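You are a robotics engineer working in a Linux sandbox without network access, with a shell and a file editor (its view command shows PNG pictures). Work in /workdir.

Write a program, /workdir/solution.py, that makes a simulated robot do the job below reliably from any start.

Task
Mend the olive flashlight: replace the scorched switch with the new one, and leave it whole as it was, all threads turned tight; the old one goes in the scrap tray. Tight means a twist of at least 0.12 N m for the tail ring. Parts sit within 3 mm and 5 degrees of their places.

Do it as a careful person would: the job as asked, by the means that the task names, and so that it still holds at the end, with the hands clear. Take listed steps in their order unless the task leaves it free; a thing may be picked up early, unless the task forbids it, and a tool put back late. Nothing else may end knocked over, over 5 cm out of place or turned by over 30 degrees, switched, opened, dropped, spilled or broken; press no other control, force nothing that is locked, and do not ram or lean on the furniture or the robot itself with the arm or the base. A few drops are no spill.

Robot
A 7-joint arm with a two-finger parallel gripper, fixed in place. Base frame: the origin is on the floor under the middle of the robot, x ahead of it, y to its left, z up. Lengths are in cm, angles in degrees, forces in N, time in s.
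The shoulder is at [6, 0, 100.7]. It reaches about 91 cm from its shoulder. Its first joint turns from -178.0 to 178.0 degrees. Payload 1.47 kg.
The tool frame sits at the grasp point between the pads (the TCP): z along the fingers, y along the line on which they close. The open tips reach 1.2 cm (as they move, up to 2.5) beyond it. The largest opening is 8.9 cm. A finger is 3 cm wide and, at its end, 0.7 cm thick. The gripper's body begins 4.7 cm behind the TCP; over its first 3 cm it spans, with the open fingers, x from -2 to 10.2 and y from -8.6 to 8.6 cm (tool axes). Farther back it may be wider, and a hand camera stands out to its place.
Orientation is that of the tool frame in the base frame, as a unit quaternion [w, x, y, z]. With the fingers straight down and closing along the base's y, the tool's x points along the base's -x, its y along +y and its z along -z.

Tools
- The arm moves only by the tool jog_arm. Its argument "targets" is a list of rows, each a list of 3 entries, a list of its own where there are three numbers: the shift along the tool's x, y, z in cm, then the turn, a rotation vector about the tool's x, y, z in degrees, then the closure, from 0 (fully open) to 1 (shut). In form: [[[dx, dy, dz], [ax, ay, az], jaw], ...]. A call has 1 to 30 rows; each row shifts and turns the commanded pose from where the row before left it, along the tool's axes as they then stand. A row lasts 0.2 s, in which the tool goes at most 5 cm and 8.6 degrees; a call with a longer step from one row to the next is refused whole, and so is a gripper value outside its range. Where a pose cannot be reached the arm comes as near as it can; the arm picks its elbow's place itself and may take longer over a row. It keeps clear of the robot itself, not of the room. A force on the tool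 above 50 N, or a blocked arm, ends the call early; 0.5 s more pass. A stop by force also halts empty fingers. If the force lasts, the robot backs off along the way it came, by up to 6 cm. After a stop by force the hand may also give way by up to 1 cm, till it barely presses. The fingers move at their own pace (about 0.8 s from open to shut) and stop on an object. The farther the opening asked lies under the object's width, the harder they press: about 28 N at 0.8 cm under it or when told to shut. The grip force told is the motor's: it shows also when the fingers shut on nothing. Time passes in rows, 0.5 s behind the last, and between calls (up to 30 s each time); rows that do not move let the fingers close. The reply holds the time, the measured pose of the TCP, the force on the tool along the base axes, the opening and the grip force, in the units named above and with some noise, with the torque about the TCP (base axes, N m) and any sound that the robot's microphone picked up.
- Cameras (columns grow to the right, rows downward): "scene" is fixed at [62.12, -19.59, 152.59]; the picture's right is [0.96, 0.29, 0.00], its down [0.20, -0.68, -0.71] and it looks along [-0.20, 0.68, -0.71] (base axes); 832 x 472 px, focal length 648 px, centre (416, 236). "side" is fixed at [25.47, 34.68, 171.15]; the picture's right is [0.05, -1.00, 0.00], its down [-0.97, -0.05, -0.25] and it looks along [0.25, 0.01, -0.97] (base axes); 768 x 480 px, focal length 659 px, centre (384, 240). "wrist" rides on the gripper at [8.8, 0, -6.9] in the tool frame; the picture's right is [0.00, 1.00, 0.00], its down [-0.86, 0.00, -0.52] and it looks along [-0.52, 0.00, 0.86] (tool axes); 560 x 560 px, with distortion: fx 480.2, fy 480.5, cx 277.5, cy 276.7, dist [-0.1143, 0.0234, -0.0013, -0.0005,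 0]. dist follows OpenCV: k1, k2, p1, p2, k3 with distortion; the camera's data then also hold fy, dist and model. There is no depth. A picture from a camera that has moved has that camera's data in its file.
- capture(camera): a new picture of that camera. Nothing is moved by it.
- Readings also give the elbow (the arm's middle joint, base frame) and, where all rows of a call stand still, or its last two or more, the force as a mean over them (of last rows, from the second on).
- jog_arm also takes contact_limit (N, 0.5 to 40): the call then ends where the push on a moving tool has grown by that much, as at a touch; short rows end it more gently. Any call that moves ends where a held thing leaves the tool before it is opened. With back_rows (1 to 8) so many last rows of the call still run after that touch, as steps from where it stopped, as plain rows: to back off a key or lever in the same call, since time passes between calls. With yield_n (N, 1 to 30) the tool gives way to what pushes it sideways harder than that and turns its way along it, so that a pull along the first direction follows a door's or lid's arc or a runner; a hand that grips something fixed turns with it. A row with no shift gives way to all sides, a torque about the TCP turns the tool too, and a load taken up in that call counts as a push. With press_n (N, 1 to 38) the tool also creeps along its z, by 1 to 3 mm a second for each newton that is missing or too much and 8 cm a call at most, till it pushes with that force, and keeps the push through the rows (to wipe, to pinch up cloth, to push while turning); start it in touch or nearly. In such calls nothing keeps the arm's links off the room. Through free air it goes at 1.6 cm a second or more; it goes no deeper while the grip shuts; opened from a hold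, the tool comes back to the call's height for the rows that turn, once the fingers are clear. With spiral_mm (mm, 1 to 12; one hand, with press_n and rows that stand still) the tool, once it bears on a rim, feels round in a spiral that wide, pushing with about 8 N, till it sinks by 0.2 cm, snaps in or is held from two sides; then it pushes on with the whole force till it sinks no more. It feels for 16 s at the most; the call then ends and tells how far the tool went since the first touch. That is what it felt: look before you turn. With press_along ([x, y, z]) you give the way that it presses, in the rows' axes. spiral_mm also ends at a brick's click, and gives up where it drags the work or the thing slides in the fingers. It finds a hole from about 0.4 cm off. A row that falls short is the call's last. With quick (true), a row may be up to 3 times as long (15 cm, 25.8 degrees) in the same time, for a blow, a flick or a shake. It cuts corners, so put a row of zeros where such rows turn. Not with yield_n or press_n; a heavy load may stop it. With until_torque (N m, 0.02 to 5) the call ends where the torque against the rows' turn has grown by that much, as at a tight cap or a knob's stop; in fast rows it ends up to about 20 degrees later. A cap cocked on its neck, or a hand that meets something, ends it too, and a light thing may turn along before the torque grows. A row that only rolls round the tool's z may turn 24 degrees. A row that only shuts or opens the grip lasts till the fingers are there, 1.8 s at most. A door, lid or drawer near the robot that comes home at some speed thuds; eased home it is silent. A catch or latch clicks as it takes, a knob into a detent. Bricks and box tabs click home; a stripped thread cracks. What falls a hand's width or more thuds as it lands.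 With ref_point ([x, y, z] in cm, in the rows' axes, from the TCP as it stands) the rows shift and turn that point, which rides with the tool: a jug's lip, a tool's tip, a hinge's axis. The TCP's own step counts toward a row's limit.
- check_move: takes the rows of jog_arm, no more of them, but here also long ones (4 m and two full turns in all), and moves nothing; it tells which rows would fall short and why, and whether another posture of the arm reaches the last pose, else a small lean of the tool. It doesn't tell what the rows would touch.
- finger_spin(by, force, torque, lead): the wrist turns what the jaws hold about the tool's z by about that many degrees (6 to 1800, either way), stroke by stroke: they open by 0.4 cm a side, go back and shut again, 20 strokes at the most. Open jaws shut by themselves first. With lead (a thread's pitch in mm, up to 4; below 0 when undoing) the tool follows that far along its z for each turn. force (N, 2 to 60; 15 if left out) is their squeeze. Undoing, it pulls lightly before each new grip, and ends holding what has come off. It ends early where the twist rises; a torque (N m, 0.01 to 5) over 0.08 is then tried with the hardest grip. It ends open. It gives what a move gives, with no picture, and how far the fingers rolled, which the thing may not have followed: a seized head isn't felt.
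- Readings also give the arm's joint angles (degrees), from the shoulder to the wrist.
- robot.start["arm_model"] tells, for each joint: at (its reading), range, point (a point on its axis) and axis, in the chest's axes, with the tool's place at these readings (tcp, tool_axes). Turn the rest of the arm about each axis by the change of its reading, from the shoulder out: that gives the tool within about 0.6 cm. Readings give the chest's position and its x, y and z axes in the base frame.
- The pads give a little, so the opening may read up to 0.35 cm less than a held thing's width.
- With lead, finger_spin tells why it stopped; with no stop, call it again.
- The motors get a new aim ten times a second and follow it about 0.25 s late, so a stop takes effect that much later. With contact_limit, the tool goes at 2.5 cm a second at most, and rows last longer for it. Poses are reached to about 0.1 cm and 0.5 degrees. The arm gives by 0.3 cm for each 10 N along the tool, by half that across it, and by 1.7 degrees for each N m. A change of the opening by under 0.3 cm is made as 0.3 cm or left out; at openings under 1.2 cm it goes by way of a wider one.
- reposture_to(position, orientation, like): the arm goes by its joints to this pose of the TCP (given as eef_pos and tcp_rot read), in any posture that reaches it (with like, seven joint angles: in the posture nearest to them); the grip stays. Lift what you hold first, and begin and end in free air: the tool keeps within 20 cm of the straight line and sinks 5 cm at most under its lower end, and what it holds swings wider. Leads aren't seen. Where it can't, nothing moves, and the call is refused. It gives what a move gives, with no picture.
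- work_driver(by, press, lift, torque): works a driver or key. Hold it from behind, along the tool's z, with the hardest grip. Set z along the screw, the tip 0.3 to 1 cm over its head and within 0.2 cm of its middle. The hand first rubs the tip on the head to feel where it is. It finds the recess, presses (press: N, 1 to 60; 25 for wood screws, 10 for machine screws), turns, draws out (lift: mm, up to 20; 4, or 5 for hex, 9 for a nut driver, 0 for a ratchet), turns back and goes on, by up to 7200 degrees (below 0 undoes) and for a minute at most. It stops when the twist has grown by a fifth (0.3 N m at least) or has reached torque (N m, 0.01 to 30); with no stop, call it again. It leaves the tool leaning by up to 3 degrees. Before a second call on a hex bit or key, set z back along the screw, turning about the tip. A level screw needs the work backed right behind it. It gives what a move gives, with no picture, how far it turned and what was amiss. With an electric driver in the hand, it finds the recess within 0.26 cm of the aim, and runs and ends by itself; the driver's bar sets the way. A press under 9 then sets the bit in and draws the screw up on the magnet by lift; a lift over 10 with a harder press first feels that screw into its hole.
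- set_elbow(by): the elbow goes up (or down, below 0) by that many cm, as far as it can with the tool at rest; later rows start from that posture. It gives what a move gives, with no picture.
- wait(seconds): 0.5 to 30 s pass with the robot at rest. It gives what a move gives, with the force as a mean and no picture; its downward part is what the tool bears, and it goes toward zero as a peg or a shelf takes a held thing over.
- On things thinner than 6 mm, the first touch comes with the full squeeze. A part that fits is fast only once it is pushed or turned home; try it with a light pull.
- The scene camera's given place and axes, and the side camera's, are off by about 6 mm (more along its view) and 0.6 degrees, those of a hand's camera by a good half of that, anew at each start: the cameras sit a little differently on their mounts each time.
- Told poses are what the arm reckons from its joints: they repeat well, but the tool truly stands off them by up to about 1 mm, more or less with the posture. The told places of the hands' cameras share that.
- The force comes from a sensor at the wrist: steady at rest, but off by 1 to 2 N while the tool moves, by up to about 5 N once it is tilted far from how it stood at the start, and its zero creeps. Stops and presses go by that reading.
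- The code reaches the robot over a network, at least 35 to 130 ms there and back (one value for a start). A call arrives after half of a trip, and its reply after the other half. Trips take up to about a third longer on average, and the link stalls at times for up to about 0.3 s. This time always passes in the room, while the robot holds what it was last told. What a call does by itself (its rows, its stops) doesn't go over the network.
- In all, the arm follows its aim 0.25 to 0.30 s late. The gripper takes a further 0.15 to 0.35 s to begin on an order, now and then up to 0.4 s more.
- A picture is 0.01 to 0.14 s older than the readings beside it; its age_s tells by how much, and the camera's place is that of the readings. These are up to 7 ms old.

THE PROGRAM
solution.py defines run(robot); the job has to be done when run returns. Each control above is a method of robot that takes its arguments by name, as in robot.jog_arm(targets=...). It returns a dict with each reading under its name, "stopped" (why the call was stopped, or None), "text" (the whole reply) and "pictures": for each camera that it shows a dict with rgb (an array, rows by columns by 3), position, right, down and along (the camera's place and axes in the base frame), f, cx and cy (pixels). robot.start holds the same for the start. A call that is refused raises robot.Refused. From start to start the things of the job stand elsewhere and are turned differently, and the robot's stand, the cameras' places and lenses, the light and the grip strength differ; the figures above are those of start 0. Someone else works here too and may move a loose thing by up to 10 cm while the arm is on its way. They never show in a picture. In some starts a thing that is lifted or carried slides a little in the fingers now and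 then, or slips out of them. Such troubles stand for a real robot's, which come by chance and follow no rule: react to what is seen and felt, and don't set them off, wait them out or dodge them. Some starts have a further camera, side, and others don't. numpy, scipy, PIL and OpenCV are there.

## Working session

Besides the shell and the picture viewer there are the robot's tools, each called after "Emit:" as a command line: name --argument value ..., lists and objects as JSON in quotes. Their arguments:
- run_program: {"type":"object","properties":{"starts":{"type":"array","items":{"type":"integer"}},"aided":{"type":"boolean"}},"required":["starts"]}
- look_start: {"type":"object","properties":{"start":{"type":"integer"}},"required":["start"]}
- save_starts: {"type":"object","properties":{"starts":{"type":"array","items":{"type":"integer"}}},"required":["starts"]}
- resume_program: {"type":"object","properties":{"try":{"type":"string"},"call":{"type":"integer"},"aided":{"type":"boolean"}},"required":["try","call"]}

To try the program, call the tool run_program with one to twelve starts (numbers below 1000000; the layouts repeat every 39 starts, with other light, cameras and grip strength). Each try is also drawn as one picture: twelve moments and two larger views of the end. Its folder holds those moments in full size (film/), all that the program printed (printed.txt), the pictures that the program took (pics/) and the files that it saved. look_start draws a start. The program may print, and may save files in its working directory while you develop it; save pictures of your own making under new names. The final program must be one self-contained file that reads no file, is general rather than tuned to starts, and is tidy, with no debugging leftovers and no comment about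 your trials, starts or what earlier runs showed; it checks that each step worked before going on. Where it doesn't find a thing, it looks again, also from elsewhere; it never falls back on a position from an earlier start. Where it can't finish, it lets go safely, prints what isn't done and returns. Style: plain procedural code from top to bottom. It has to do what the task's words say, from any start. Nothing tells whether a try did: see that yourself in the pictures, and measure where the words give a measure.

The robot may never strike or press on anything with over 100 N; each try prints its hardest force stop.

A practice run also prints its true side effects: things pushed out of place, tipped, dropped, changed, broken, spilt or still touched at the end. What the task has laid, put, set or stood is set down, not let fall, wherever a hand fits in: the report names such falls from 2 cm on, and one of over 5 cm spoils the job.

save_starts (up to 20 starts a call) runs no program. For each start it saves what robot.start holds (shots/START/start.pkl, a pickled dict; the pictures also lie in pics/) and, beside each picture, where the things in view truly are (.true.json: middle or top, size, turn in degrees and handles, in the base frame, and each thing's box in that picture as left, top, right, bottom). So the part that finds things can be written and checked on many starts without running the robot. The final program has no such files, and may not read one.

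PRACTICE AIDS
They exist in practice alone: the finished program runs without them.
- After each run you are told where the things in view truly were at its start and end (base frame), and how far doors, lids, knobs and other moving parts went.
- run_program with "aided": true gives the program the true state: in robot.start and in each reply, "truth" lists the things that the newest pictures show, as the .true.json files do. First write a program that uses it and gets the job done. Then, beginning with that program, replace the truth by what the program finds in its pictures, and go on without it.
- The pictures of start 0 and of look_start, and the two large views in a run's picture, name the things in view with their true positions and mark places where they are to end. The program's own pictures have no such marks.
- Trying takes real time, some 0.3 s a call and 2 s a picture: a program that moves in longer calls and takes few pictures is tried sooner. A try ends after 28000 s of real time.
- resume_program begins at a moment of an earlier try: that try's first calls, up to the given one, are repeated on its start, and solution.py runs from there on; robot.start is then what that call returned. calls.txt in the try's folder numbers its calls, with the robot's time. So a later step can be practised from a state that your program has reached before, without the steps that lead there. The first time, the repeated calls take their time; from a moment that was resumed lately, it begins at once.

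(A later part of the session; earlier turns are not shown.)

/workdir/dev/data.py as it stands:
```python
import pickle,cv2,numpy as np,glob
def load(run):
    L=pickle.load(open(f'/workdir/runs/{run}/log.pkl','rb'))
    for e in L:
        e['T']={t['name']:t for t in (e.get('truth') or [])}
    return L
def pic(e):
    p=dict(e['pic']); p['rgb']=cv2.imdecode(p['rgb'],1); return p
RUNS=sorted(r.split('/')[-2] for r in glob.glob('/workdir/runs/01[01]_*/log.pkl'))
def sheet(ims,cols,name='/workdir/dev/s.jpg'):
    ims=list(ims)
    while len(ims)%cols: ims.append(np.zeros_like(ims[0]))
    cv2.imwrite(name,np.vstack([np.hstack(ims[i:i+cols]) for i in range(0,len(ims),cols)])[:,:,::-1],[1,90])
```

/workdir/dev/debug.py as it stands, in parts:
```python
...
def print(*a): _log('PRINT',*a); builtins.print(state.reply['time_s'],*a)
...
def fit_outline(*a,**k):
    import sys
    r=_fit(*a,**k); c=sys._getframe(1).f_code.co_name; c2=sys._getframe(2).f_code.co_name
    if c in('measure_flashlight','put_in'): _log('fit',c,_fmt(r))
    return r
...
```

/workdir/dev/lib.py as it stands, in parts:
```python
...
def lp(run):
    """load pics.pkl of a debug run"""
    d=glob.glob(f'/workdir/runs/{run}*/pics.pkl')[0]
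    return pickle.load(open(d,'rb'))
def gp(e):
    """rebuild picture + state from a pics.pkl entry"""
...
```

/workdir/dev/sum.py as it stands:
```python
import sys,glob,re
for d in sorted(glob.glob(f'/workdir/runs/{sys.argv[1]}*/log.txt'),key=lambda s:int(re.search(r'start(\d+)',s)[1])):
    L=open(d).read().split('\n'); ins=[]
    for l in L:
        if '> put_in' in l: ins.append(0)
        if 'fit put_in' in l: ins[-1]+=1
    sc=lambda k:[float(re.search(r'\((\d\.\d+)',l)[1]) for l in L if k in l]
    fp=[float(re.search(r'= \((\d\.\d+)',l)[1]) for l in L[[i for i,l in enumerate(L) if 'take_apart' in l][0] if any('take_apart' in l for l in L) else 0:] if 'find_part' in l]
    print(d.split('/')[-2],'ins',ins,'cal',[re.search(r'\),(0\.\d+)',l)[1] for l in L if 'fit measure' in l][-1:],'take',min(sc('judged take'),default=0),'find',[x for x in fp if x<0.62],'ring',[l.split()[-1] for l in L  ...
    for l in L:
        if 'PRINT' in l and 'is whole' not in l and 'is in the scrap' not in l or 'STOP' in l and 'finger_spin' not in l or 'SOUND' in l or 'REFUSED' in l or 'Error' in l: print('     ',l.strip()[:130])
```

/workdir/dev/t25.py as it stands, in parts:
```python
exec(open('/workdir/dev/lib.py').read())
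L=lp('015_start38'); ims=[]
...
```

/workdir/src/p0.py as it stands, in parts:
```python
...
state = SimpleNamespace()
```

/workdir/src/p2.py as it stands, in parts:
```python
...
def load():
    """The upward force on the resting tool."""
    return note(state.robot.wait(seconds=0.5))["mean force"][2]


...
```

Emit:
run_program --starts '[46,55,58,67,70,2,3,11,12,21,25,36]' --aided true

```text
start 46: the program ran to its end; ended at 533 s after 299 calls; force stops 0; side effects: none; picture: runs/017_start46/film.png
truly, at the start (base frame, cm): new switch middle [56.8, 15.9, 77.1], turned -48.0 degrees; switch boot middle [58.3, 24.4, 90.4], turned -45.0 degrees; tail ring middle [58.3, 24.4, 89.1], turned -45.0 degrees; scrap top [67.4, 10.2, 76.5], turned -41.0 degrees; repair board middle [47.7, 36.8, 76.8], turned -14.0 degrees
truly, at the end (base frame, cm): new switch middle [58.3, 24.4, 88.9], turned -45.0 degrees; switch boot middle [58.3, 24.4, 90.4], turned -41.0 degrees; tail ring middle [58.3, 24.4, 89.1], turned -9.0 degrees; scorched switch middle [67.5, 10.5, 77.5], turned -59.0 degrees; scrap top [67.4, 10.2, 76.5], turned -41.0 degrees; scrap tray middle [67.4, 10.2, 77.3], turned -41.0 degrees; alcohol bottle cap middle [82.0, 27.6, 89.4], turned -35.0 degrees; olive flashlight middle [58.3, 24.4, 82.8], turned -46.0 degrees; alcohol bottle middle [82.0, 27.6, 83.0], turned -35.0 degrees; fume fan switch middle [87.2, 26.7, 77.8], turned to -12.0 degrees (shut -12.0, open 12.0); fume fan middle [93.3, 26.9, 84.5], turned -135.0 degrees; lab beaker middle [82.7, 38.2, 80.8], turned -45.0 degrees; repair board middle [47.7, 36.9, 76.8], turned -14.0 degrees; soldering iron cord middle [66.7, 45.5, 76.7]; solder station power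 switch middle [80.0, 45.5, 79.4], turned to -12.0 degrees (shut -12.0, open 12.0); solder station heat dial middle [77.1, 47.3, 79.5], turned to -120.0 degrees (shut -120.0, open 120.0)
truly, parts that move: solder station heat dial turns from -120 (shut) to 120 (open) degrees: -120 at the start, -120 to -120 on the way, -120 at the end; solder station power switch turns from -12 (shut) to 12 (open) degrees: -12 at the start, -12 to -12 on the way, -12 at the end; fume fan switch turns from -12 (shut) to 12 (open) degrees: -12 at the start, -12 to -12 on the way, -12 at the end; fume fan rotor turns from 0 (shut) to 360 (open) degrees: 0 at the start, 0 to 0 on the way, 0 at the end; top drawer unit drawer slides from 0 (shut) to 455 (open) mm: 0 at the start, 0 to 0 on the way, 0 at the end
532.8 the flashlight is whole, with the new switch
532.8 the old switch is in the scrap tray

start 55: the program ran to its end; ended at 467 s after 272 calls; force stops 0; side effects: none; picture: runs/017_start55/film.png
truly, at the start (base frame, cm): new switch middle [46.3, 42.9, 77.1], turned 3.0 degrees; switch boot middle [61.9, 28.0, 90.4], turned -45.0 degrees; tail ring middle [61.9, 28.0, 89.1], turned -45.0 degrees; scrap top [70.4, 16.4, 76.5], turned -52.0 degrees; repair board middle [52.6, 35.8, 76.8], turned -52.0 degrees; olive flashlight middle [61.9, 28.0, 82.8], turned -45.0 degrees
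truly, at the end (base frame, cm): switch boot middle [61.9, 28.0, 90.4], turned -40.0 degrees; tail ring middle [61.9, 27.9, 89.1], turned 114.0 degrees; scorched switch middle [70.5, 16.5, 77.5], turned -44.0 degrees; scrap top [70.4, 16.4, 76.5], turned -52.0 degrees; olive flashlight middle [61.9, 27.9, 82.8], turned -44.0 degrees; scrap tray middle [70.4, 16.4, 77.3], turned -52.0 degrees; alcohol bottle cap middle [85.5, 31.1, 89.4], turned -35.0 degrees; alcohol bottle middle [85.5, 31.1, 83.0], turned -35.0 degrees; fume fan switch middle [90.7, 30.2, 77.8], turned to -12.0 degrees (shut -12.0, open 12.0); fume fan middle [96.9, 30.4, 84.5], turned -135.0 degrees; repair board middle [52.6, 35.8, 76.8], turned -52.0 degrees; lab beaker middle [86.3, 41.8, 80.8], turned -45.0 degrees; soldering iron cord middle [70.2, 49.1, 76.7]; solder station power switch middle [83.5, 49.1, 79.4], turned to -12.0 degrees (shut -12.0, open 12.0); solder station heat dial middle [80.6, 50.8, 79.5], turned to -120.0 degrees (shut -120.0, open 120.0)
truly, parts that move: fume fan rotor turns from 0 (shut) to 360 (open) degrees: 0 at the start, 0 to 0 on the way, 0 at the end; solder station heat dial turns from -120 (shut) to 120 (open) degrees: -120 at the start, -120 to -120 on the way, -120 at the end; solder station power switch turns from -12 (shut) to 12 (open) degrees: -12 at the start, -12 to -12 on the way, -12 at the end; fume fan switch turns from -12 (shut) to 12 (open) degrees: -12 at the start, -12 to -12 on the way, -12 at the end; top drawer unit drawer slides from 0 (shut) to 455 (open) mm: 0 at the start, 0 to 0 on the way, 0 at the end
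467.2 the flashlight is whole, with the new switch
467.2 the old switch is in the scrap tray

start 58: the program ran to its end; ended at 517 s after 289 calls; force stops 0; side effects: none; picture: runs/017_start58/film.png
truly, at the start (base frame, cm): new switch middle [38.5, 40.9, 77.1], turned -126.0 degrees; switch boot middle [44.2, 31.5, 90.4], turned -45.0 degrees; tail ring middle [44.2, 31.5, 89.1], turned -45.0 degrees; scrap top [56.4, 19.3, 76.5], turned -30.0 degrees; repair board middle [33.2, 44.9, 76.8], turned -15.0 degrees; olive flashlight middle [44.2, 31.5, 82.8], turned -45.0 degrees
truly, at the end (base frame, cm): switch boot middle [44.2, 31.5, 90.4], turned -47.0 degrees; tail ring middle [44.2, 31.5, 89.1], turned -37.0 degrees; scorched switch middle [56.6, 19.8, 77.5], turned -50.0 degrees; scrap top [56.4, 19.3, 76.5], turned -30.0 degrees; alcohol bottle cap middle [67.9, 34.7, 89.4], turned -35.0 degrees; scrap tray middle [56.4, 19.3, 77.3], turned -30.0 degrees; olive flashlight middle [44.2, 31.5, 82.8], turned -44.0 degrees; alcohol bottle middle [67.9, 34.7, 83.0], turned -35.0 degrees; fume fan switch middle [73.0, 33.8, 77.8], turned to -12.0 degrees (shut -12.0, open 12.0); fume fan middle [79.2, 34.0, 84.5], turned -135.0 degrees; lab beaker middle [68.6, 45.3, 80.8], turned -45.0 degrees; solder station power switch middle [65.9, 52.6, 79.4], turned to -12.0 degrees (shut -12.0, open 12.0); soldering iron cord middle [52.5, 52.6, 76.7]; solder station heat dial middle [62.9, 54.4, 79.5], turned to -120.0 degrees (shut -120.0, open 120.0); red plug middle [84.1, 2.2, 74.6], turned -45.0 degrees; repair board middle [33.2, 44.9, 76.8], turned -15.0 degrees
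truly, parts that move: fume fan rotor turns from 0 (shut) to 360 (open) degrees: 0 at the start, 0 to 0 on the way, 0 at the end; solder station heat dial turns from -120 (shut) to 120 (open) degrees: -120 at the start, -120 to -120 on the way, -120 at the end; solder station power switch turns from -12 (shut) to 12 (open) degrees: -12 at the start, -12 to -12 on the way, -12 at the end; fume fan switch turns from -12 (shut) to 12 (open) degrees: -12 at the start, -12 to -12 on the way, -12 at the end; top drawer unit drawer slides from 0 (shut) to 455 (open) mm: 0 at the start, 0 to 0 on the way, 0 at the end
112.5 the tail ring slipped from the fingers
516.9 the flashlight is whole, with the new switch
516.9 the old switch is in the scrap tray

start 67: the program ran to its end; ended at 476 s after 269 calls; force stops 0; side effects: none; picture: runs/017_start67/film.png
truly, at the start (base frame, cm): new switch middle [33.6, 45.0, 77.1], turned -25.0 degrees; switch boot middle [54.8, 35.0, 90.4], turned -45.0 degrees; tail ring middle [54.8, 35.0, 89.1], turned -45.0 degrees; scrap top [63.2, 21.9, 76.5], turned -44.0 degrees; scrap tray middle [63.2, 21.9, 77.3], turned -44.0 degrees; olive flashlight middle [54.8, 35.0, 82.8], turned -45.0 degrees
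truly, at the end (base frame, cm): new switch middle [54.8, 35.0, 88.9], turned -49.0 degrees; switch boot middle [54.8, 35.0, 90.4], turned -41.0 degrees; tail ring middle [54.8, 35.0, 89.1], turned 119.0 degrees; scorched switch middle [63.4, 22.2, 77.5], turned -43.0 degrees; scrap top [63.2, 21.9, 76.5], turned -44.0 degrees; scrap tray middle [63.2, 21.9, 77.3], turned -44.0 degrees; olive flashlight middle [54.8, 35.0, 82.8], turned -44.0 degrees; alcohol bottle cap middle [78.5, 38.2, 89.4], turned -35.0 degrees; alcohol bottle middle [78.5, 38.2, 83.0], turned -35.0 degrees; fume fan rotor middle [89.5, 37.8, 86.2], turned to 0.0 degrees (shut 0.0, open 360.0); fume fan middle [89.8, 37.5, 84.5], turned -135.0 degrees; lab beaker middle [79.2, 48.8, 80.8], turned -45.0 degrees; repair board middle [47.6, 45.7, 76.8], turned -50.0 degrees; soldering iron cord middle [63.1, 56.2, 76.7]; solder station power switch middle [76.5, 56.2, 79.4], turned to -12.0 degrees (shut -12.0, open 12.0); solder station heat dial middle [73.5, 57.9, 79.5], turned to -120.0 degrees (shut -120.0, open 120.0)
truly, parts that move: solder station heat dial turns from -120 (shut) to 120 (open) degrees: -120 at the start, -120 to -120 on the way, -120 at the end; solder station power switch turns from -12 (shut) to 12 (open) degrees: -12 at the start, -12 to -12 on the way, -12 at the end; fume fan rotor turns from 0 (shut) to 360 (open) degrees: 0 at the start, 0 to 0 on the way, 0 at the end; top drawer unit drawer slides from 0 (shut) to 455 (open) mm: 0 at the start, 0 to 0 on the way, 0 at the end
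476.2 the flashlight is whole, with the new switch
476.2 the old switch is in the scrap tray

start 70: the program ran to its end; ended at 508 s after 280 calls; force stops 0; side effects: none; picture: runs/017_start70/film.png
truly, at the start (base frame, cm): new switch middle [58.0, 41.3, 77.1], turned -83.0 degrees; switch boot middle [58.3, 31.5, 90.4], turned -45.0 degrees; tail ring middle [58.3, 31.5, 89.1], turned -45.0 degrees; scrap top [70.2, 22.2, 76.5], turned -12.0 degrees; olive flashlight middle [58.3, 31.5, 82.8], turned -45.0 degrees
truly, at the end (base frame, cm): new switch middle [58.3, 31.5, 88.9], turned -94.0 degrees; switch boot middle [58.3, 31.5, 90.4], turned -45.0 degrees; tail ring middle [58.3, 31.5, 89.1], turned -153.0 degrees; scorched switch middle [70.5, 22.8, 77.5], turned -59.0 degrees; scrap top [70.2, 22.2, 76.5], turned -12.0 degrees; olive flashlight middle [58.3, 31.5, 82.8], turned -45.0 degrees; alcohol bottle cap middle [82.0, 34.7, 89.4], turned -35.0 degrees; scrap tray middle [70.2, 22.2, 77.3], turned -12.0 degrees; alcohol bottle middle [82.0, 34.7, 83.0], turned -35.0 degrees; fume fan middle [93.3, 34.0, 84.5], turned -135.0 degrees; lab beaker middle [82.7, 45.3, 80.8], turned -45.0 degrees; repair board middle [49.7, 46.4, 76.8], turned -51.0 degrees; soldering iron cord middle [66.7, 52.6, 76.7]; solder station power switch middle [80.0, 52.6, 79.4], turned to -12.0 degrees (shut -12.0, open 12.0); solder station heat dial middle [77.1, 54.4, 79.5], turned to -120.0 degrees (shut -120.0, open 120.0)
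truly, parts that move: solder station heat dial turns from -120 (shut) to 120 (open) degrees: -120 at the start, -120 to -120 on the way, -120 at the end; solder station power switch turns from -12 (shut) to 12 (open) degrees: -12 at the start, -12 to -12 on the way, -12 at the end; fume fan rotor turns from 0 (shut) to 360 (open) degrees: 0 at the start, 0 to 0 on the way, 0 at the end
507.4 the flashlight is whole, with the new switch
507.4 the old switch is in the scrap tray

start 2: the program ran to its end; ended at 525 s after 288 calls; force stops 0; side effects: none; picture: runs/017_start2/film.png
truly, at the start (base frame, cm): new switch middle [57.5, 27.4, 77.1], turned -18.0 degrees; switch boot middle [51.3, 31.5, 90.4], turned -45.0 degrees; tail ring middle [51.3, 31.5, 89.1], turned -45.0 degrees; scrap top [62.4, 20.8, 76.5], turned -44.0 degrees
truly, at the end (base frame, cm): new switch middle [51.3, 31.5, 88.9], turned 3.0 degrees; switch boot middle [51.3, 31.5, 90.4], turned -42.0 degrees; tail ring middle [51.3, 31.5, 89.1], turned 84.0 degrees; scorched switch middle [62.8, 21.3, 77.5], turned -42.0 degrees; scrap top [62.4, 20.8, 76.5], turned -44.0 degrees; alcohol bottle cap middle [75.0, 34.6, 89.4], turned -35.0 degrees; scrap tray middle [62.4, 20.8, 77.3], turned -44.0 degrees; olive flashlight middle [51.3, 31.5, 82.8], turned -45.0 degrees; alcohol bottle middle [75.0, 34.6, 83.0], turned -35.0 degrees; fume fan middle [86.3, 33.9, 84.5], turned -135.0 degrees; lab beaker middle [75.7, 45.3, 80.8], turned -45.0 degrees; repair board middle [44.3, 43.2, 76.8], turned -77.0 degrees; soldering iron cord middle [59.6, 52.6, 76.7]; solder station heat dial middle [70.0, 54.3, 79.5], turned to -120.0 degrees (shut -120.0, open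 120.0); red plug middle [91.2, 2.1, 74.6], turned -45.0 degrees
truly, parts that move: solder station heat dial turns from -120 (shut) to 120 (open) degrees: -120 at the start, -120 to -120 on the way, -120 at the end; fume fan rotor turns from 0 (shut) to 360 (open) degrees: 0 at the start, 0 to 0 on the way, 0 at the end; solder station power switch turns from -12 (shut) to 12 (open) degrees: -12 at the start, -12 to -12 on the way, -12 at the end; top drawer unit drawer slides from 0 (shut) to 455 (open) mm: 0 at the start, 0 to 0 on the way, 0 at the end
524.7 the flashlight is whole, with the new switch
524.7 the old switch is in the scrap tray

start 3: the program ran to its end; ended at 596 s after 342 calls; force stops 0; side effects: none; picture: runs/017_start3/film.png
truly, at the start (base frame, cm): new switch middle [53.5, 62.0, 77.1], turned -29.0 degrees; switch boot middle [54.8, 42.1, 90.4], turned -45.0 degrees; tail ring middle [54.8, 42.1, 89.1], turned -45.0 degrees; scrap top [65.2, 35.5, 76.5], turned -42.0 degrees
truly, at the end (base frame, cm): new switch middle [54.8, 42.1, 88.9], turned -54.0 degrees; switch boot middle [54.7, 42.1, 90.4], turned -45.0 degrees; tail ring middle [54.8, 42.1, 89.1], turned -164.0 degrees; scorched switch middle [65.2, 35.7, 77.5], turned -73.0 degrees; scrap top [65.2, 35.5, 76.5], turned -42.0 degrees; olive flashlight middle [54.8, 42.1, 82.8], turned -45.0 degrees; alcohol bottle cap middle [78.5, 45.3, 89.4], turned -35.0 degrees; scrap tray middle [65.2, 35.5, 77.3], turned -42.0 degrees; alcohol bottle middle [78.5, 45.3, 83.0], turned -35.0 degrees; fume fan rotor middle [89.5, 44.9, 86.2], turned to 0.0 degrees (shut 0.0, open 360.0); fume fan middle [89.8, 44.6, 84.5], turned -135.0 degrees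; repair board middle [47.8, 54.3, 76.8], turned -40.0 degrees; lab beaker middle [79.2, 55.9, 80.8], turned -45.0 degrees; soldering iron cord middle [63.1, 63.2, 76.7]; solder station power switch middle [76.5, 63.2, 79.4], turned to -12.0 degrees (shut -12.0, open 12.0); solder station heat dial middle [73.5, 65.0, 79.5], turned to -120.0 degrees (shut -120.0, open 120.0)
truly, parts that move: solder station heat dial turns from -120 (shut) to 120 (open) degrees: -120 at the start, -120 to -120 on the way, -120 at the end; solder station power switch turns from -12 (shut) to 12 (open) degrees: -12 at the start, -12 to -12 on the way, -12 at the end; fume fan rotor turns from 0 (shut) to 360 (open) degrees: 0 at the start, 0 to 0 on the way, 0 at the end
595.7 the flashlight is whole, with the new switch
595.7 the old switch is in the scrap tray

start 11: the program ran to its end; ended at 596 s after 349 calls; force stops 0; side effects: none; picture: runs/017_start11/film.png
truly, at the start (base frame, cm): new switch middle [44.3, 29.1, 77.2], turned -32.0 degrees; switch boot middle [54.8, 28.0, 90.4], turned -45.0 degrees; tail ring middle [54.8, 28.0, 89.1], turned -45.0 degrees; scrap top [67.1, 15.7, 76.5], turned -55.0 degrees; olive flashlight middle [54.8, 28.0, 82.8], turned -45.0 degrees; repair board middle [45.3, 37.9, 76.8], turned -24.0 degrees
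truly, at the end (base frame, cm): new switch middle [54.8, 28.0, 88.9], turned 49.0 degrees; switch boot middle [54.7, 28.0, 90.4], turned -61.0 degrees; tail ring middle [54.8, 28.0, 89.1], turned 62.0 degrees; scorched switch middle [67.5, 16.2, 77.5], turned -58.0 degrees; scrap top [67.1, 15.7, 76.5], turned -55.0 degrees; alcohol bottle cap middle [78.5, 31.1, 89.4], turned -35.0 degrees; scrap tray middle [67.1, 15.7, 77.3], turned -55.0 degrees; olive flashlight middle [54.8, 28.0, 82.8], turned -45.0 degrees; alcohol bottle middle [78.5, 31.1, 83.0], turned -35.0 degrees; fume fan switch middle [83.6, 30.2, 77.8], turned to -12.0 degrees (shut -12.0, open 12.0); fume fan middle [89.8, 30.4, 84.5], turned -135.0 degrees; lab beaker middle [79.2, 41.8, 80.8], turned -45.0 degrees; repair board middle [45.3, 37.9, 76.8], turned -24.0 degrees; solder station power switch middle [76.5, 49.1, 79.4], turned to -12.0 degrees (shut -12.0, open 12.0); soldering iron cord middle [63.1, 49.1, 76.7]; solder station heat dial middle [73.5, 50.8, 79.5], turned to -120.0 degrees (shut -120.0, open 120.0)
truly, parts that move: solder station heat dial turns from -120 (shut) to 120 (open) degrees: -120 at the start, -120 to -120 on the way, -120 at the end; fume fan rotor turns from 0 (shut) to 360 (open) degrees: 0 at the start, 0 to 0 on the way, 0 at the end; solder station power switch turns from -12 (shut) to 12 (open) degrees: -12 at the start, -12 to -12 on the way, -12 at the end; fume fan switch turns from -12 (shut) to 12 (open) degrees: -12 at the start, -12 to -12 on the way, -12 at the end; top drawer unit drawer slides from 0 (shut) to 455 (open) mm: 0 at the start, 0 to 0 on the way, 0 at the end
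352.8 the spacer did not go into its seat
595.9 the flashlight is whole, with the new switch
595.9 the old switch is in the scrap tray

start 12: the program ran to its end; ended at 548 s after 325 calls; force stops 0; side effects: none; picture: runs/017_start12/film.png
truly, at the start (base frame, cm): new switch middle [54.6, 55.8, 77.1], turned -107.0 degrees; switch boot middle [51.2, 45.6, 90.4], turned -45.0 degrees; tail ring middle [51.2, 45.6, 89.1], turned -45.0 degrees; scrap top [65.7, 38.8, 76.5], turned -62.0 degrees; repair board middle [38.3, 58.6, 76.8], turned -71.0 degrees
truly, at the end (base frame, cm): new switch middle [51.3, 45.6, 88.9], turned -170.0 degrees; switch boot middle [51.3, 45.6, 90.4], turned -46.0 degrees; tail ring middle [51.3, 45.6, 89.1], turned 174.0 degrees; scorched switch middle [65.9, 38.9, 77.5], turned -28.0 degrees; scrap top [65.7, 38.8, 76.5], turned -62.0 degrees; alcohol bottle cap middle [74.9, 48.8, 89.4], turned -35.0 degrees; olive flashlight middle [51.3, 45.6, 82.8], turned -44.0 degrees; scrap tray middle [65.7, 38.8, 77.3], turned -62.0 degrees; alcohol bottle middle [74.9, 48.8, 83.0], turned -35.0 degrees; fume fan rotor middle [86.0, 48.4, 86.2], turned to 0.0 degrees (shut 0.0, open 360.0); fume fan switch middle [80.1, 47.9, 77.8], turned to -12.0 degrees (shut -12.0, open 12.0); fume fan middle [86.2, 48.1, 84.5], turned -135.0 degrees; lab beaker middle [75.6, 59.4, 80.8], turned -45.0 degrees; soldering iron cord middle [59.6, 66.8, 76.7]; solder station heat dial middle [70.0, 68.5, 79.5], turned to -120.0 degrees (shut -120.0, open 120.0); repair board middle [38.3, 58.6, 76.8], turned -71.0 degrees
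truly, parts that move: fume fan rotor turns from 0 (shut) to 360 (open) degrees: 0 at the start, 0 to 0 on the way, 0 at the end; solder station heat dial turns from -120 (shut) to 120 (open) degrees: -120 at the start, -120 to -120 on the way, -120 at the end; fume fan switch turns from -12 (shut) to 12 (open) degrees: -12 at the start, -12 to -12 on the way, -12 at the end; solder station power switch turns from -12 (shut) to 12 (open) degrees: -12 at the start, -12 to -12 on the way, -12 at the end; top drawer unit drawer slides from 0 (shut) to 455 (open) mm: 0 at the start, 0 to 0 on the way, 0 at the end
259.5 the new switch slipped from the fingers
548.4 the flashlight is whole, with the new switch
548.4 the old switch is in the scrap tray

start 21: the program ran to its end; ended at 555 s after 315 calls; force stops 0; side effects: none; picture: runs/017_start21/film.png
truly, at the start (base frame, cm): new switch middle [49.8, 42.1, 77.1], turned 170.0 degrees; switch boot middle [47.7, 35.0, 90.4], turned -45.0 degrees; tail ring middle [47.7, 35.0, 89.1], turned -45.0 degrees; scrap top [60.1, 27.0, 76.5], turned -69.0 degrees; repair board middle [35.5, 44.2, 76.8], turned -48.0 degrees; olive flashlight middle [47.7, 35.0, 82.8], turned -45.0 degrees
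truly, at the end (base frame, cm): new switch middle [47.7, 35.0, 88.9], turned 136.0 degrees; switch boot middle [47.7, 35.0, 90.4], turned -50.0 degrees; tail ring middle [47.7, 35.0, 89.1], turned -82.0 degrees; scorched switch middle [60.4, 27.5, 77.5], turned -59.0 degrees; scrap top [60.1, 27.0, 76.5], turned -69.0 degrees; alcohol bottle cap middle [71.4, 38.2, 89.4], turned -35.0 degrees; scrap tray middle [60.1, 27.0, 77.3], turned -69.0 degrees; olive flashlight middle [47.7, 35.0, 82.8], turned -46.0 degrees; alcohol bottle middle [71.4, 38.2, 83.0], turned -35.0 degrees; fume fan switch middle [76.5, 37.3, 77.8], turned to -12.0 degrees (shut -12.0, open 12.0); fume fan middle [82.7, 37.5, 84.5], turned -135.0 degrees; lab beaker middle [72.1, 48.8, 80.8], turned -45.0 degrees; solder station power switch middle [69.4, 56.2, 79.4], turned to -12.0 degrees (shut -12.0, open 12.0); soldering iron cord middle [56.1, 56.2, 76.7]; solder station heat dial middle [66.5, 57.9, 79.5], turned to -120.0 degrees (shut -120.0, open 120.0); repair board middle [35.5, 44.2, 76.8], turned -48.0 degrees
truly, parts that move: fume fan rotor turns from 0 (shut) to 360 (open) degrees: 0 at the start, 0 to 0 on the way, 0 at the end; solder station heat dial turns from -120 (shut) to 120 (open) degrees: -120 at the start, -120 to -120 on the way, -120 at the end; solder station power switch turns from -12 (shut) to 12 (open) degrees: -12 at the start, -12 to -12 on the way, -12 at the end; fume fan switch turns from -12 (shut) to 12 (open) degrees: -12 at the start, -12 to -12 on the way, -12 at the end
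235.2 the new switch is not where it was seen
555.4 the flashlight is whole, with the new switch
555.4 the old switch is in the scrap tray

start 25: the program ran to its end; ended at 524 s after 300 calls; force stops 0; side effects: none; picture: runs/017_start25/film.png
truly, at the start (base frame, cm): new switch middle [54.2, 43.1, 77.1], turned 62.0 degrees; switch boot middle [58.3, 38.6, 90.4], turned -45.0 degrees; tail ring middle [58.3, 38.6, 89.1], turned -45.0 degrees; scrap top [69.4, 27.3, 76.5], turned -20.0 degrees; olive flashlight middle [58.3, 38.6, 82.8], turned -45.0 degrees; repair board middle [47.4, 48.5, 76.8], turned -35.0 degrees
truly, at the end (base frame, cm): switch boot middle [58.3, 38.6, 90.4], turned -41.0 degrees; tail ring middle [58.3, 38.5, 89.1], turned 162.0 degrees; scorched switch middle [69.3, 27.6, 77.5], turned -28.0 degrees; scrap top [69.4, 27.3, 76.5], turned -20.0 degrees; olive flashlight middle [58.3, 38.5, 82.8], turned -45.0 degrees; scrap tray middle [69.4, 27.3, 77.3], turned -20.0 degrees; alcohol bottle cap middle [82.0, 41.8, 89.4], turned -35.0 degrees; alcohol bottle middle [82.0, 41.8, 83.0], turned -35.0 degrees; fume fan switch middle [87.2, 40.9, 77.8], turned to -12.0 degrees (shut -12.0, open 12.0); fume fan middle [93.3, 41.0, 84.5], turned -135.0 degrees; lab beaker middle [82.7, 52.4, 80.8], turned -45.0 degrees; repair board middle [47.4, 48.5, 76.8], turned -35.0 degrees; soldering iron cord middle [66.7, 59.7, 76.7]; solder station power switch middle [80.0, 59.7, 79.4], turned to -12.0 degrees (shut -12.0, open 12.0); solder station heat dial middle [77.1, 61.4, 79.5], turned to -120.0 degrees (shut -120.0, open 120.0); red plug middle [98.3, 9.2, 74.6], turned -45.0 degrees
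truly, parts that move: solder station heat dial turns from -120 (shut) to 120 (open) degrees: -120 at the start, -120 to -120 on the way, -120 at the end; fume fan switch turns from -12 (shut) to 12 (open) degrees: -12 at the start, -12 to -12 on the way, -12 at the end; solder station power switch turns from -12 (shut) to 12 (open) degrees: -12 at the start, -12 to -12 on the way, -12 at the end; fume fan rotor turns from 0 (shut) to 360 (open) degrees: 0 at the start, 0 to 0 on the way, 0 at the end; top drawer unit drawer slides from 0 (shut) to 455 (open) mm: 0 at the start, 0 to 0 on the way, 0 at the end
524.4 the flashlight is whole, with the new switch
524.4 the old switch is in the scrap tray

start 36: the program ran to its end; ended at 509 s after 314 calls; force stops 0; side effects: none; picture: runs/017_start36/film.png
truly, at the start (base frame, cm): new switch middle [59.1, 22.0, 77.1], turned 152.0 degrees; switch boot middle [54.8, 35.0, 90.4], turned -45.0 degrees; tail ring middle [54.8, 35.0, 89.1], turned -45.0 degrees; scrap top [69.9, 30.6, 76.5], turned -51.0 degrees; repair board middle [44.2, 45.8, 76.8], turned -27.0 degrees
truly, at the end (base frame, cm): switch boot middle [54.8, 35.0, 90.4], turned -44.0 degrees; tail ring middle [54.8, 35.0, 89.1], turned 133.0 degrees; scorched switch middle [70.0, 30.6, 77.5], turned -58.0 degrees; scrap top [69.9, 30.6, 76.5], turned -51.0 degrees; alcohol bottle cap middle [78.5, 38.2, 89.4], turned -35.0 degrees; olive flashlight middle [54.8, 35.0, 82.8], turned -45.0 degrees; scrap tray middle [69.9, 30.6, 77.3], turned -51.0 degrees; alcohol bottle middle [78.5, 38.2, 83.0], turned -35.0 degrees; fume fan middle [89.8, 37.5, 84.5], turned -135.0 degrees; lab beaker middle [79.2, 48.8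, 80.8], turned -45.0 degrees; solder station power switch middle [76.5, 56.2, 79.4], turned to -12.0 degrees (shut -12.0, open 12.0); soldering iron cord middle [63.1, 56.2, 76.7]; solder station heat dial middle [73.5, 57.9, 79.5], turned to -120.0 degrees (shut -120.0, open 120.0); repair board middle [44.2, 45.9, 76.8], turned -27.0 degrees; solder station middle [77.8, 63.7, 79.5], turned -45.0 degrees; red plug middle [94.7, 5.7, 74.6], turned -45.0 degrees
truly, parts that move: solder station heat dial turns from -120 (shut) to 120 (open) degrees: -120 at the start, -120 to -120 on the way, -120 at the end; solder station power switch turns from -12 (shut) to 12 (open) degrees: -12 at the start, -12 to -12 on the way, -12 at the end; fume fan rotor turns from 0 (shut) to 360 (open) degrees: 0 at the start, 0 to 0 on the way, 0 at the end; fume fan switch turns from -12 (shut) to 12 (open) degrees: -12 at the start, -12 to -12 on the way, -12 at the end; top drawer unit drawer slides from 0 (shut) to 455 (open) mm: 0 at the start, 0 to 0 on the way, 0 at the end
226.3 the new switch is not where it was seen
509.1 the flashlight is whole, with the new switch
509.1 the old switch is in the scrap tray
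```

```bash
cd /workdir; python3 dev/sum.py 017
```

```text
017_start2 ins [1, 3, 1, 1] cal ['0.65'] take 0.63 find [] ring ['90.39', '90.42'] rect ['0.69', '0.06', '0.31', '1.01', '1.00', '1.07']
017_start3 ins [1, 3, 1, 1] cal ['0.63'] take 0.62 find [] ring ['90.48', '90.49'] rect ['0.69', '0.06', '0.20', '0.08', '0.53', '0.75']
017_start11 ins [1, 6, 1, 1, 1] cal ['0.65'] take 0.61 find [0.5, 0.53] ring ['90.39', '90.41'] rect ['0.69', '0.09', '0.77', '1.09', '1.13', '1.08']
      PRINT the spacer did not go into its seat
017_start12 ins [1, 1, 1, 1] cal ['0.61'] take 0.61 find [] ring ['90.33', '90.33'] rect ['0.69', '0.32', '0.35', '0.19', '0.24', '0.87']
      STOP jog_arm 259.5 [37.77, 50.68, 80.09] stopped in row 1: the held thing left the tool; the commanded pose is now the measured on
      PRINT the new switch slipped from the fingers
017_start21 ins [1, 1, 1, 1] cal ['0.63'] take 0.01 find [0.57, 0.0, 0.52] ring ['90.44', '90.43'] rect ['0.69', '0.12', '0.30', '0.90', '0.93', '1.12']
      PRINT the new switch is not where it was seen
017_start25 ins [1, 1, 1, 1] cal ['0.68'] take 0.63 find [] ring ['90.50', '90.47'] rect ['0.63', '0.21', '0.76', '0.76', '0.55', '0.81']
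017_start36 ins [1, 1, 1, 1] cal ['0.66'] take 0.01 find [] ring ['90.40', '90.41'] rect ['0.69', '0.14', '0.57', '0.14', '0.10', '0.88']
      PRINT the new switch is not where it was seen
017_start46 ins [1, 1, 1, 1, 1] cal ['0.68'] take 0.64 find [] ring ['90.42', '90.44'] rect ['0.69', '0.14', '0.91', '1.02', '1.06', '1.07']
017_start55 ins [1, 1, 1, 1] cal ['0.67'] take 0.66 find [] ring ['90.41', '90.39'] rect ['0.69', '0.17', '0.65', '0.09', '0.10', '1.12']
017_start58 ins [1, 1, 1, 1] cal ['0.66'] take 0.65 find [] ring ['90.42', '90.44'] rect ['0.69', '0.14', '0.79', '0.91', '0.86', '0.92']
      STOP jog_arm 112.5 [44.12, 31.6, 95.32] stopped in row 5: the held thing left the tool; the commanded pose is now the measured one
      PRINT the tail ring slipped from the fingers
017_start67 ins [1, 1, 1, 1] cal ['0.64'] take 0.6 find [] ring ['90.40', '90.42'] rect ['0.51', '0.03', '0.56', '0.74', '0.38', '1.05']
017_start70 ins [1, 2, 1, 1] cal ['0.65'] take 0.66 find [] ring ['90.43', '90.41'] rect ['0.51', '0.15', '0.75', '1.10', '0.90', '0.69']
```

```bash
cd /workdir; sed -n '/locate spacer/,/locate boot/p' runs/017_start11/log.txt | grep -v 'cheapest\|steadied\|settle\|= False\|in_seat\|top_of' | cut -c1-170 | head -48; echo; sed -n '/put_in/,$p' runs/017_start46/log.txt | grep 'put_in\|is_seated\|= True at\|top_of' | grep -v settle| cut -c1-150
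```

```text
  > locate spacer t 272.3 call 178
   pic33 wrist [46.31 38.31 96.4 ] op 2.75 |spacer [46.4, 38.1, 77.3] 0 |h boot [50.5, 41.6, 77.4] 0
   find_part pic33 spacer = (0.89,(spacer,[46.4  38.17 76.62],[-0.01  0.01  1.  ]))
  > take pic33 (spacer,[46.4  38.17 76.62],[-0.01  0.01  1.  ]) t 273.8 call 180
   pic34 wrist [46.49 38.12 83.54] op 3.57 |spacer [46.4, 38.1, 77.3] 0 |h boot [50.5, 41.6, 77.4] 0
   judged take (0.82,(spacer,[46.4  38.28 76.65],[-0.  0.  1.]))
   hold (spacer,[46.39 38.28 76.66],[-0.  0.  1.]) = None held (spacer,[0.03 0.   2.85],[ 0.  0. -1.])
  > put_in new switch t 290.7 call 193
   pic35 wrist [54.83 28.08 96.33] op 2.31 |switch [54.7, 27.9, 88.9] 0 |spacer [54.9, 28.0, 94.1] 0
   fit put_in ((new switch,[54.76 28.05 87.89],[-0.  0.  1.]),0.75,[])
   feel [54.8  28.04 92.15] 2.50 = True at [54.83 28.01 92.36] [-0.3, 0.2, -0.1]
   pic36 wrist [54.79 28.11 96.41] op 2.31 |switch [54.8, 28.0, 88.9] 0 |spacer [54.8, 28.1, 94.2] 0
   fit put_in ((new switch,[54.8  28.08 87.89],[-0.  0.  1.]),0.79,[])
   feel [54.84 28.07 92.15] 2.50 = True at [54.86 28.11 92.35] [-0.7, -0.6, 0.4]
   pic37 wrist [54.8  28.08 96.44] op 2.31 |switch [54.8, 28.0, 88.9] 0 |spacer [54.8, 28.1, 94.2] 0
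   fit put_in ((new switch,[54.8  28.09 87.89],[-0.  0.  1.]),0.78,[])
   feel [54.84 28.08 92.15] 2.50 = True at [54.87 28.07 92.37] [-0.8, -0.2, 0.3]
   pic38 wrist [54.79 28.14 96.4 ] op 2.31 |switch [54.8, 28.0, 88.9] 0 |spacer [54.8, 28.1, 94.2] 0
   fit put_in ((new switch,[54.81 28.12 87.89],[-0.  0.  1.]),0.76,[])
   feel [54.9  28.1  92.15] 2.50 = True at [54.89 28.14 92.4 ] [-0.2, -0.3, -0.2]
   pic39 wrist [54.82 28.1  96.41] op 2.31 |switch [54.8, 28.0, 88.9] 0 |spacer [54.8, 28.1, 94.2] 1
   fit put_in ((new switch,[54.82 28.12 87.89],[-0.  0.  1.]),0.78,[])
   feel [54.8  28.12 92.15] 2.50 = True at [54.85 28.14 92.34] [-0.2, -0.5, -0.3]
   pic40 wrist [54.76 28.12 96.35] op 2.31 |switch [54.8, 28.0, 88.9] 0 |spacer [54.8, 28.1, 94.1] 1
   fit put_in ((new switch,[54.79 28.12 87.89],[-0.  0.  1.]),0.76,[])
   feel [54.82 28.11 92.15] 2.50 = True at [54.91 28.17 92.4 ] [-0.6, -0.5, 0.2]
 PRINT the spacer did not go into its seat
 > free_hand t 352.8 call 244
  > park t 352.8 call 244
   pic41 wrist [45.52 37.96 98.93] op 2.31 |spacer [45.6, 37.9, 96.7] 0 |l ring [41.1, 34.7, 77.9] 0
   free_spot pic41 = [46.89 38.21 76.69]
   feel [46.93 38.21 78.68] 2 = True at [46.91 38.17 79.5 ] [0.1, 0.0, 0.3]
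   > release t 363.9 call 251
 > put_together t 372.6 call 257
  pic42 wrist [54.66 28.33 96.36] op 4.59 |switch [54.8, 28.0, 88.9] 0
  is_seated (new switch,[54.85 28.11 87.9 ],[-0.  0.  1.]) = True
  > locate spacer t 374.3 call 259
   pic43 wrist [47.01 38.01 96.39] op 4.59 |spacer [46.9, 38.1, 77.3] 0 |h boot [50.5, 41.6, 77.4] 0
   find_part pic43 spacer = (0.87,(spacer,[46.89 38.21 76.62],[-0.01  0.01  1.  ]))
  > take pic43 (spacer,[46.89 38.21 76.62],[-0.01  0.01  1.  ]) t 377.1 call 261
   pic44 wrist [46.93 38.29 83.56] op 3.6 |spacer [46.9, 38.1, 77.3] 0 |h boot [50.5, 41.6, 77.4] 0
   judged take (0.83,(spacer,[46.87 38.23 76.65],[-0.  0.  1.]))
   hold (spacer,[46.86 38.24 76.66],[-0.  0.  1.]) = None held (spacer,[ 0.02 -0.    2.86],[-0.01  0.   -1.  ])
  > put_in new switch t 391.9 call 271
   pic45 wrist [54.84 28.08 96.32] op 2.31 |switch [54.8, 28.0, 88.9] 0 |spacer [54.9, 27.9, 94.1] 0
   fit put_in ((new switch,[54.79 28.08 87.89],[-0.  0.  1.]),0.79,[])
   feel [54.79 28.08 91.06] 2.50 = True at [54.79 28.1  91.49] [-0.1, -0.7, 0.3]
  > release t 405.4 call 280

  > put_in neck t 243.9 call 171
   fit put_in ((neck,[58.37 24.49 87.92],[ 0. -0.  1.]),0.58,[])
   feel [58.44 24.46 90.87] 2.50 = True at [58.43 24.41 91.63] [-0.1, 0.0, -0.1]
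  top_of_stack (new switch,spacer,boot,tail ring) = (pic31,(new switch,[58.69 24.58 88.16],[-0.18 -0.06  0.98]))
  is_seated (new switch,[58.69 24.58 88.16],[-0.18 -0.06  0.98]) = False
  > put_in neck t 272.8 call 195
   fit put_in ((neck,[58.32 24.47 87.92],[-0.  0.  1.]),0.58,[])
   feel [58.28 24.48 90.97] 2.50 = True at [58.28 24.42 91.5 ] [0.2, -0.2, 0.5]
  top_of_stack (new switch,spacer,boot,tail ring) = (pic34,(new switch,[58.36 24.46 87.93],[0. 0. 1.]))
  is_seated (new switch,[58.36 24.46 87.93],[0. 0. 1.]) = True
  > put_in new switch t 306.6 call 221
   fit put_in ((new switch,[58.31 24.5  87.92],[ 0. -0.  1.]),0.82,[])
   feel [58.31 24.5  91.09] 2.50 = True at [58.26 24.45 91.54] [0.7, -0.1, 0.8]
  top_of_stack (new switch,spacer,boot,tail ring) = (pic38,(spacer,[58.24 24.5  88.72],[-0.  0.  1.]))
  is_seated (spacer,[58.24 24.5  88.72],[-0.  0.  1.]) = True
  > put_in spacer t 343.3 call 249
   fit put_in ((spacer,[58.26 24.5  88.72],[-0. -0.  1.]),0.65,[])
   feel [58.23 24.5  92.44] 2.50 = True at [58.26 24.51 92.98] [0.6, 0.0, 1.1]
  top_of_stack (new switch,spacer,boot,tail ring) = (pic42,(boot,[58.27 24.57 89.71],[ 0.01 -0.    1.  ]))
  is_seated (boot,[58.27 24.57 89.71],[ 0.01 -0.    1.  ]) = True
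  > put_in boot t 378.7 call 276
   fit put_in ((boot,[58.22 24.58 89.7 ],[0. 0. 1.]),0.58,[])
   feel [58.27 24.52 90.65] 2.50 = True at [58.31 24.45 91.42] [0.5, -0.6, 0.4]
   feel [58.32 24.46 90.52] 3 = True at [58.33 24.56 92.94] [0.2, 0.0, 1.3]
```

```bash
cd /workdir; cat > dev/t26.py <<'EOF'
exec(open('/workdir/dev/lib.py').read())
import re
for d in sorted(glob.glob('/workdir/runs/01[57]*/log.txt')):
    run=d.split('/')[-2]; Ls=open(d).read().split('\n'); P=pickle.load(open(d.replace('log.txt','pics.pkl'),'rb'))
    for k,l in enumerate(Ls):
        if 'fit put_in ((new switch' not in l: continue
        i=int(re.search(r'pic(\d+)',Ls[k-1])[1]); e=P[i]; pic=gp(e); place,axes=e['pose']
        base=np.array(re.search(r'\[([^\]]*)\]',l)[1].split(),float)
        j=next(j for j in range(k,len(Ls)) if 'feel' in Ls[j] and '= True' in Ls[j]); v=re.findall(r'\[([^\]]*)\]',Ls[j]); at=np.array(v[1].split(),float)
        ok='release' in Ls[j+1]
        own = SimpleNamespace(**{**vars(pic), "eye": (pic.eye - place) @ axes, "axes": axes.T @ pic.axes})
        shape,foot,axis=state.held
        b,sup,_=fit_outline([own], (shape, foot, axis), (0.1, 0.15, 0.1, 0.015, 0.015), spans=(0.15, 0.1, 0.07, 0.05))
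        m0=((at-base)@axes+foot)[:2]; m1=((at-base)@axes+b[1])[:2]
        print(run[4:],i,'OK ' if ok else '-- ','nom',foot,'fit',b[1]-foot,round(sup,2),'miss',m0,m1)
EOF
python3 dev/t26.py
```

```text
start1 38 OK  nom [ 0.05 -0.    2.81] fit [-0.01 -0.07  0.  ] 0.71 miss [-0.09 -0.02] [-0.1  -0.09]
start27 38 --  nom [0.05 0.   2.91] fit [-0.04  0.04 -0.02] 0.67 miss [-0.    0.02] [-0.04  0.06]
start27 39 OK  nom [0.05 0.   2.91] fit [-0.04 -0.01 -0.01] 0.68 miss [ 0.02 -0.01] [-0.02 -0.01]
start38 48 --  nom [-0.01  0.    2.82] fit [ 0.02 -0.08  0.02] 0.74 miss [-0.05 -0.04] [-0.02 -0.13]
start38 49 OK  nom [-0.01  0.    2.82] fit [ 0.02 -0.08  0.02] 0.75 miss [0.02 0.06] [ 0.03 -0.01]
start4 38 --  nom [ 0.05 -0.    2.93] fit [-0.14  0.   -0.07] 0.57 miss [ 0.02 -0.02] [-0.12 -0.01]
start4 39 OK  nom [ 0.05 -0.    2.93] fit [-0.04 -0.07 -0.  ] 0.6 miss [ 0.02 -0.01] [-0.02 -0.08]
start11 35 --  nom [0.03 0.   2.85] fit [-0.05  0.06 -0.01] 0.65 miss [-0.06 -0.01] [-0.11  0.04]
start11 36 --  nom [0.03 0.   2.85] fit [-0.03  0.07 -0.01] 0.64 miss [-0.02  0.08] [-0.05  0.14]
start11 37 --  nom [0.03 0.   2.85] fit [-0.04  0.08 -0.01] 0.65 miss [-0.04  0.03] [-0.07  0.11]
start11 38 --  nom [0.03 0.   2.85] fit [-0.03  0.11  0.  ] 0.65 miss [-0.05  0.04] [-0.08  0.15]
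start11 39 --  nom [0.03 0.   2.85] fit [-0.04  0.1  -0.01] 0.65 miss [-0.01  0.03] [-0.05  0.13]
start11 40 --  nom [0.03 0.   2.85] fit [-0.03  0.09  0.  ] 0.65 miss [-0.05  0.08] [-0.08  0.17]
start11 45 OK  nom [ 0.02 -0.    2.86] fit [-0.06  0.03 -0.03] 0.64 miss [0.02 0.03] [-0.04  0.06]
start12 42 OK  nom [-0.02 -0.    2.92] fit [-0.    0.05  0.02] 0.62 miss [0.02 0.03] [0.01 0.08]
start2 34 --  nom [0.01 0.   2.81] fit [-0.01  0.02 -0.01] 0.69 miss [0.02 0.01] [0.01 0.03]
start2 35 --  nom [0.01 0.   2.81] fit [-0.01  0.04  0.01] 0.66 miss [-0.02 -0.01] [-0.04  0.03]
start2 36 OK  nom [0.01 0.   2.81] fit [0.01 0.04 0.02] 0.67 miss [-0.   -0.01] [0.01 0.04]
start21 44 OK  nom [-0.06  0.    2.88] fit [-0.   -0.05  0.02] 0.6 miss [0.02 0.01] [ 0.01 -0.04]
start25 38 OK  nom [-0.05 -0.    2.89] fit [ 0.01 -0.07  0.03] 0.69 miss [-0.06  0.05] [-0.04 -0.02]
start3 42 --  nom [ 0.02 -0.    2.83] fit [-0.05  0.17  0.01] 0.54 miss [-0.04  0.  ] [-0.09  0.17]
start3 43 --  nom [ 0.02 -0.    2.83] fit [-0.03  0.02  0.01] 0.61 miss [0.02 0.02] [-0.    0.04]
start3 44 OK  nom [ 0.02 -0.    2.83] fit [-0.01  0.05  0.04] 0.59 miss [0.01 0.  ] [-0.    0.05]
start36 42 OK  nom [ 0.06 -0.    2.8 ] fit [ 0.03 -0.03  0.02] 0.71 miss [ 0.04 -0.04] [ 0.07 -0.07]
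start46 37 OK  nom [ 0.01 -0.    2.86] fit [ 0.01 -0.03  0.04] 0.66 miss [-0.06 -0.03] [-0.05 -0.06]
start55 34 OK  nom [0.05 0.   2.89] fit [-0.01 -0.06  0.  ] 0.67 miss [-0.04 -0.  ] [-0.05 -0.06]
start58 36 OK  nom [-0.01  0.    2.83] fit [ 0.01 -0.09  0.06] 0.65 miss [-0.05  0.01] [-0.04 -0.08]
start67 34 OK  nom [ 0.02 -0.    2.86] fit [-0.    0.02  0.02] 0.66 miss [ 0.08 -0.01] [0.08 0.01]
start70 34 --  nom [-0.02  0.    2.87] fit [-0.12  0.07 -0.07] 0.47 miss [-0.03 -0.05] [-0.15  0.02]
start70 35 OK  nom [-0.02  0.    2.87] fit [-0.02  0.02  0.01] 0.55 miss [0.   0.05] [-0.01  0.07]
```

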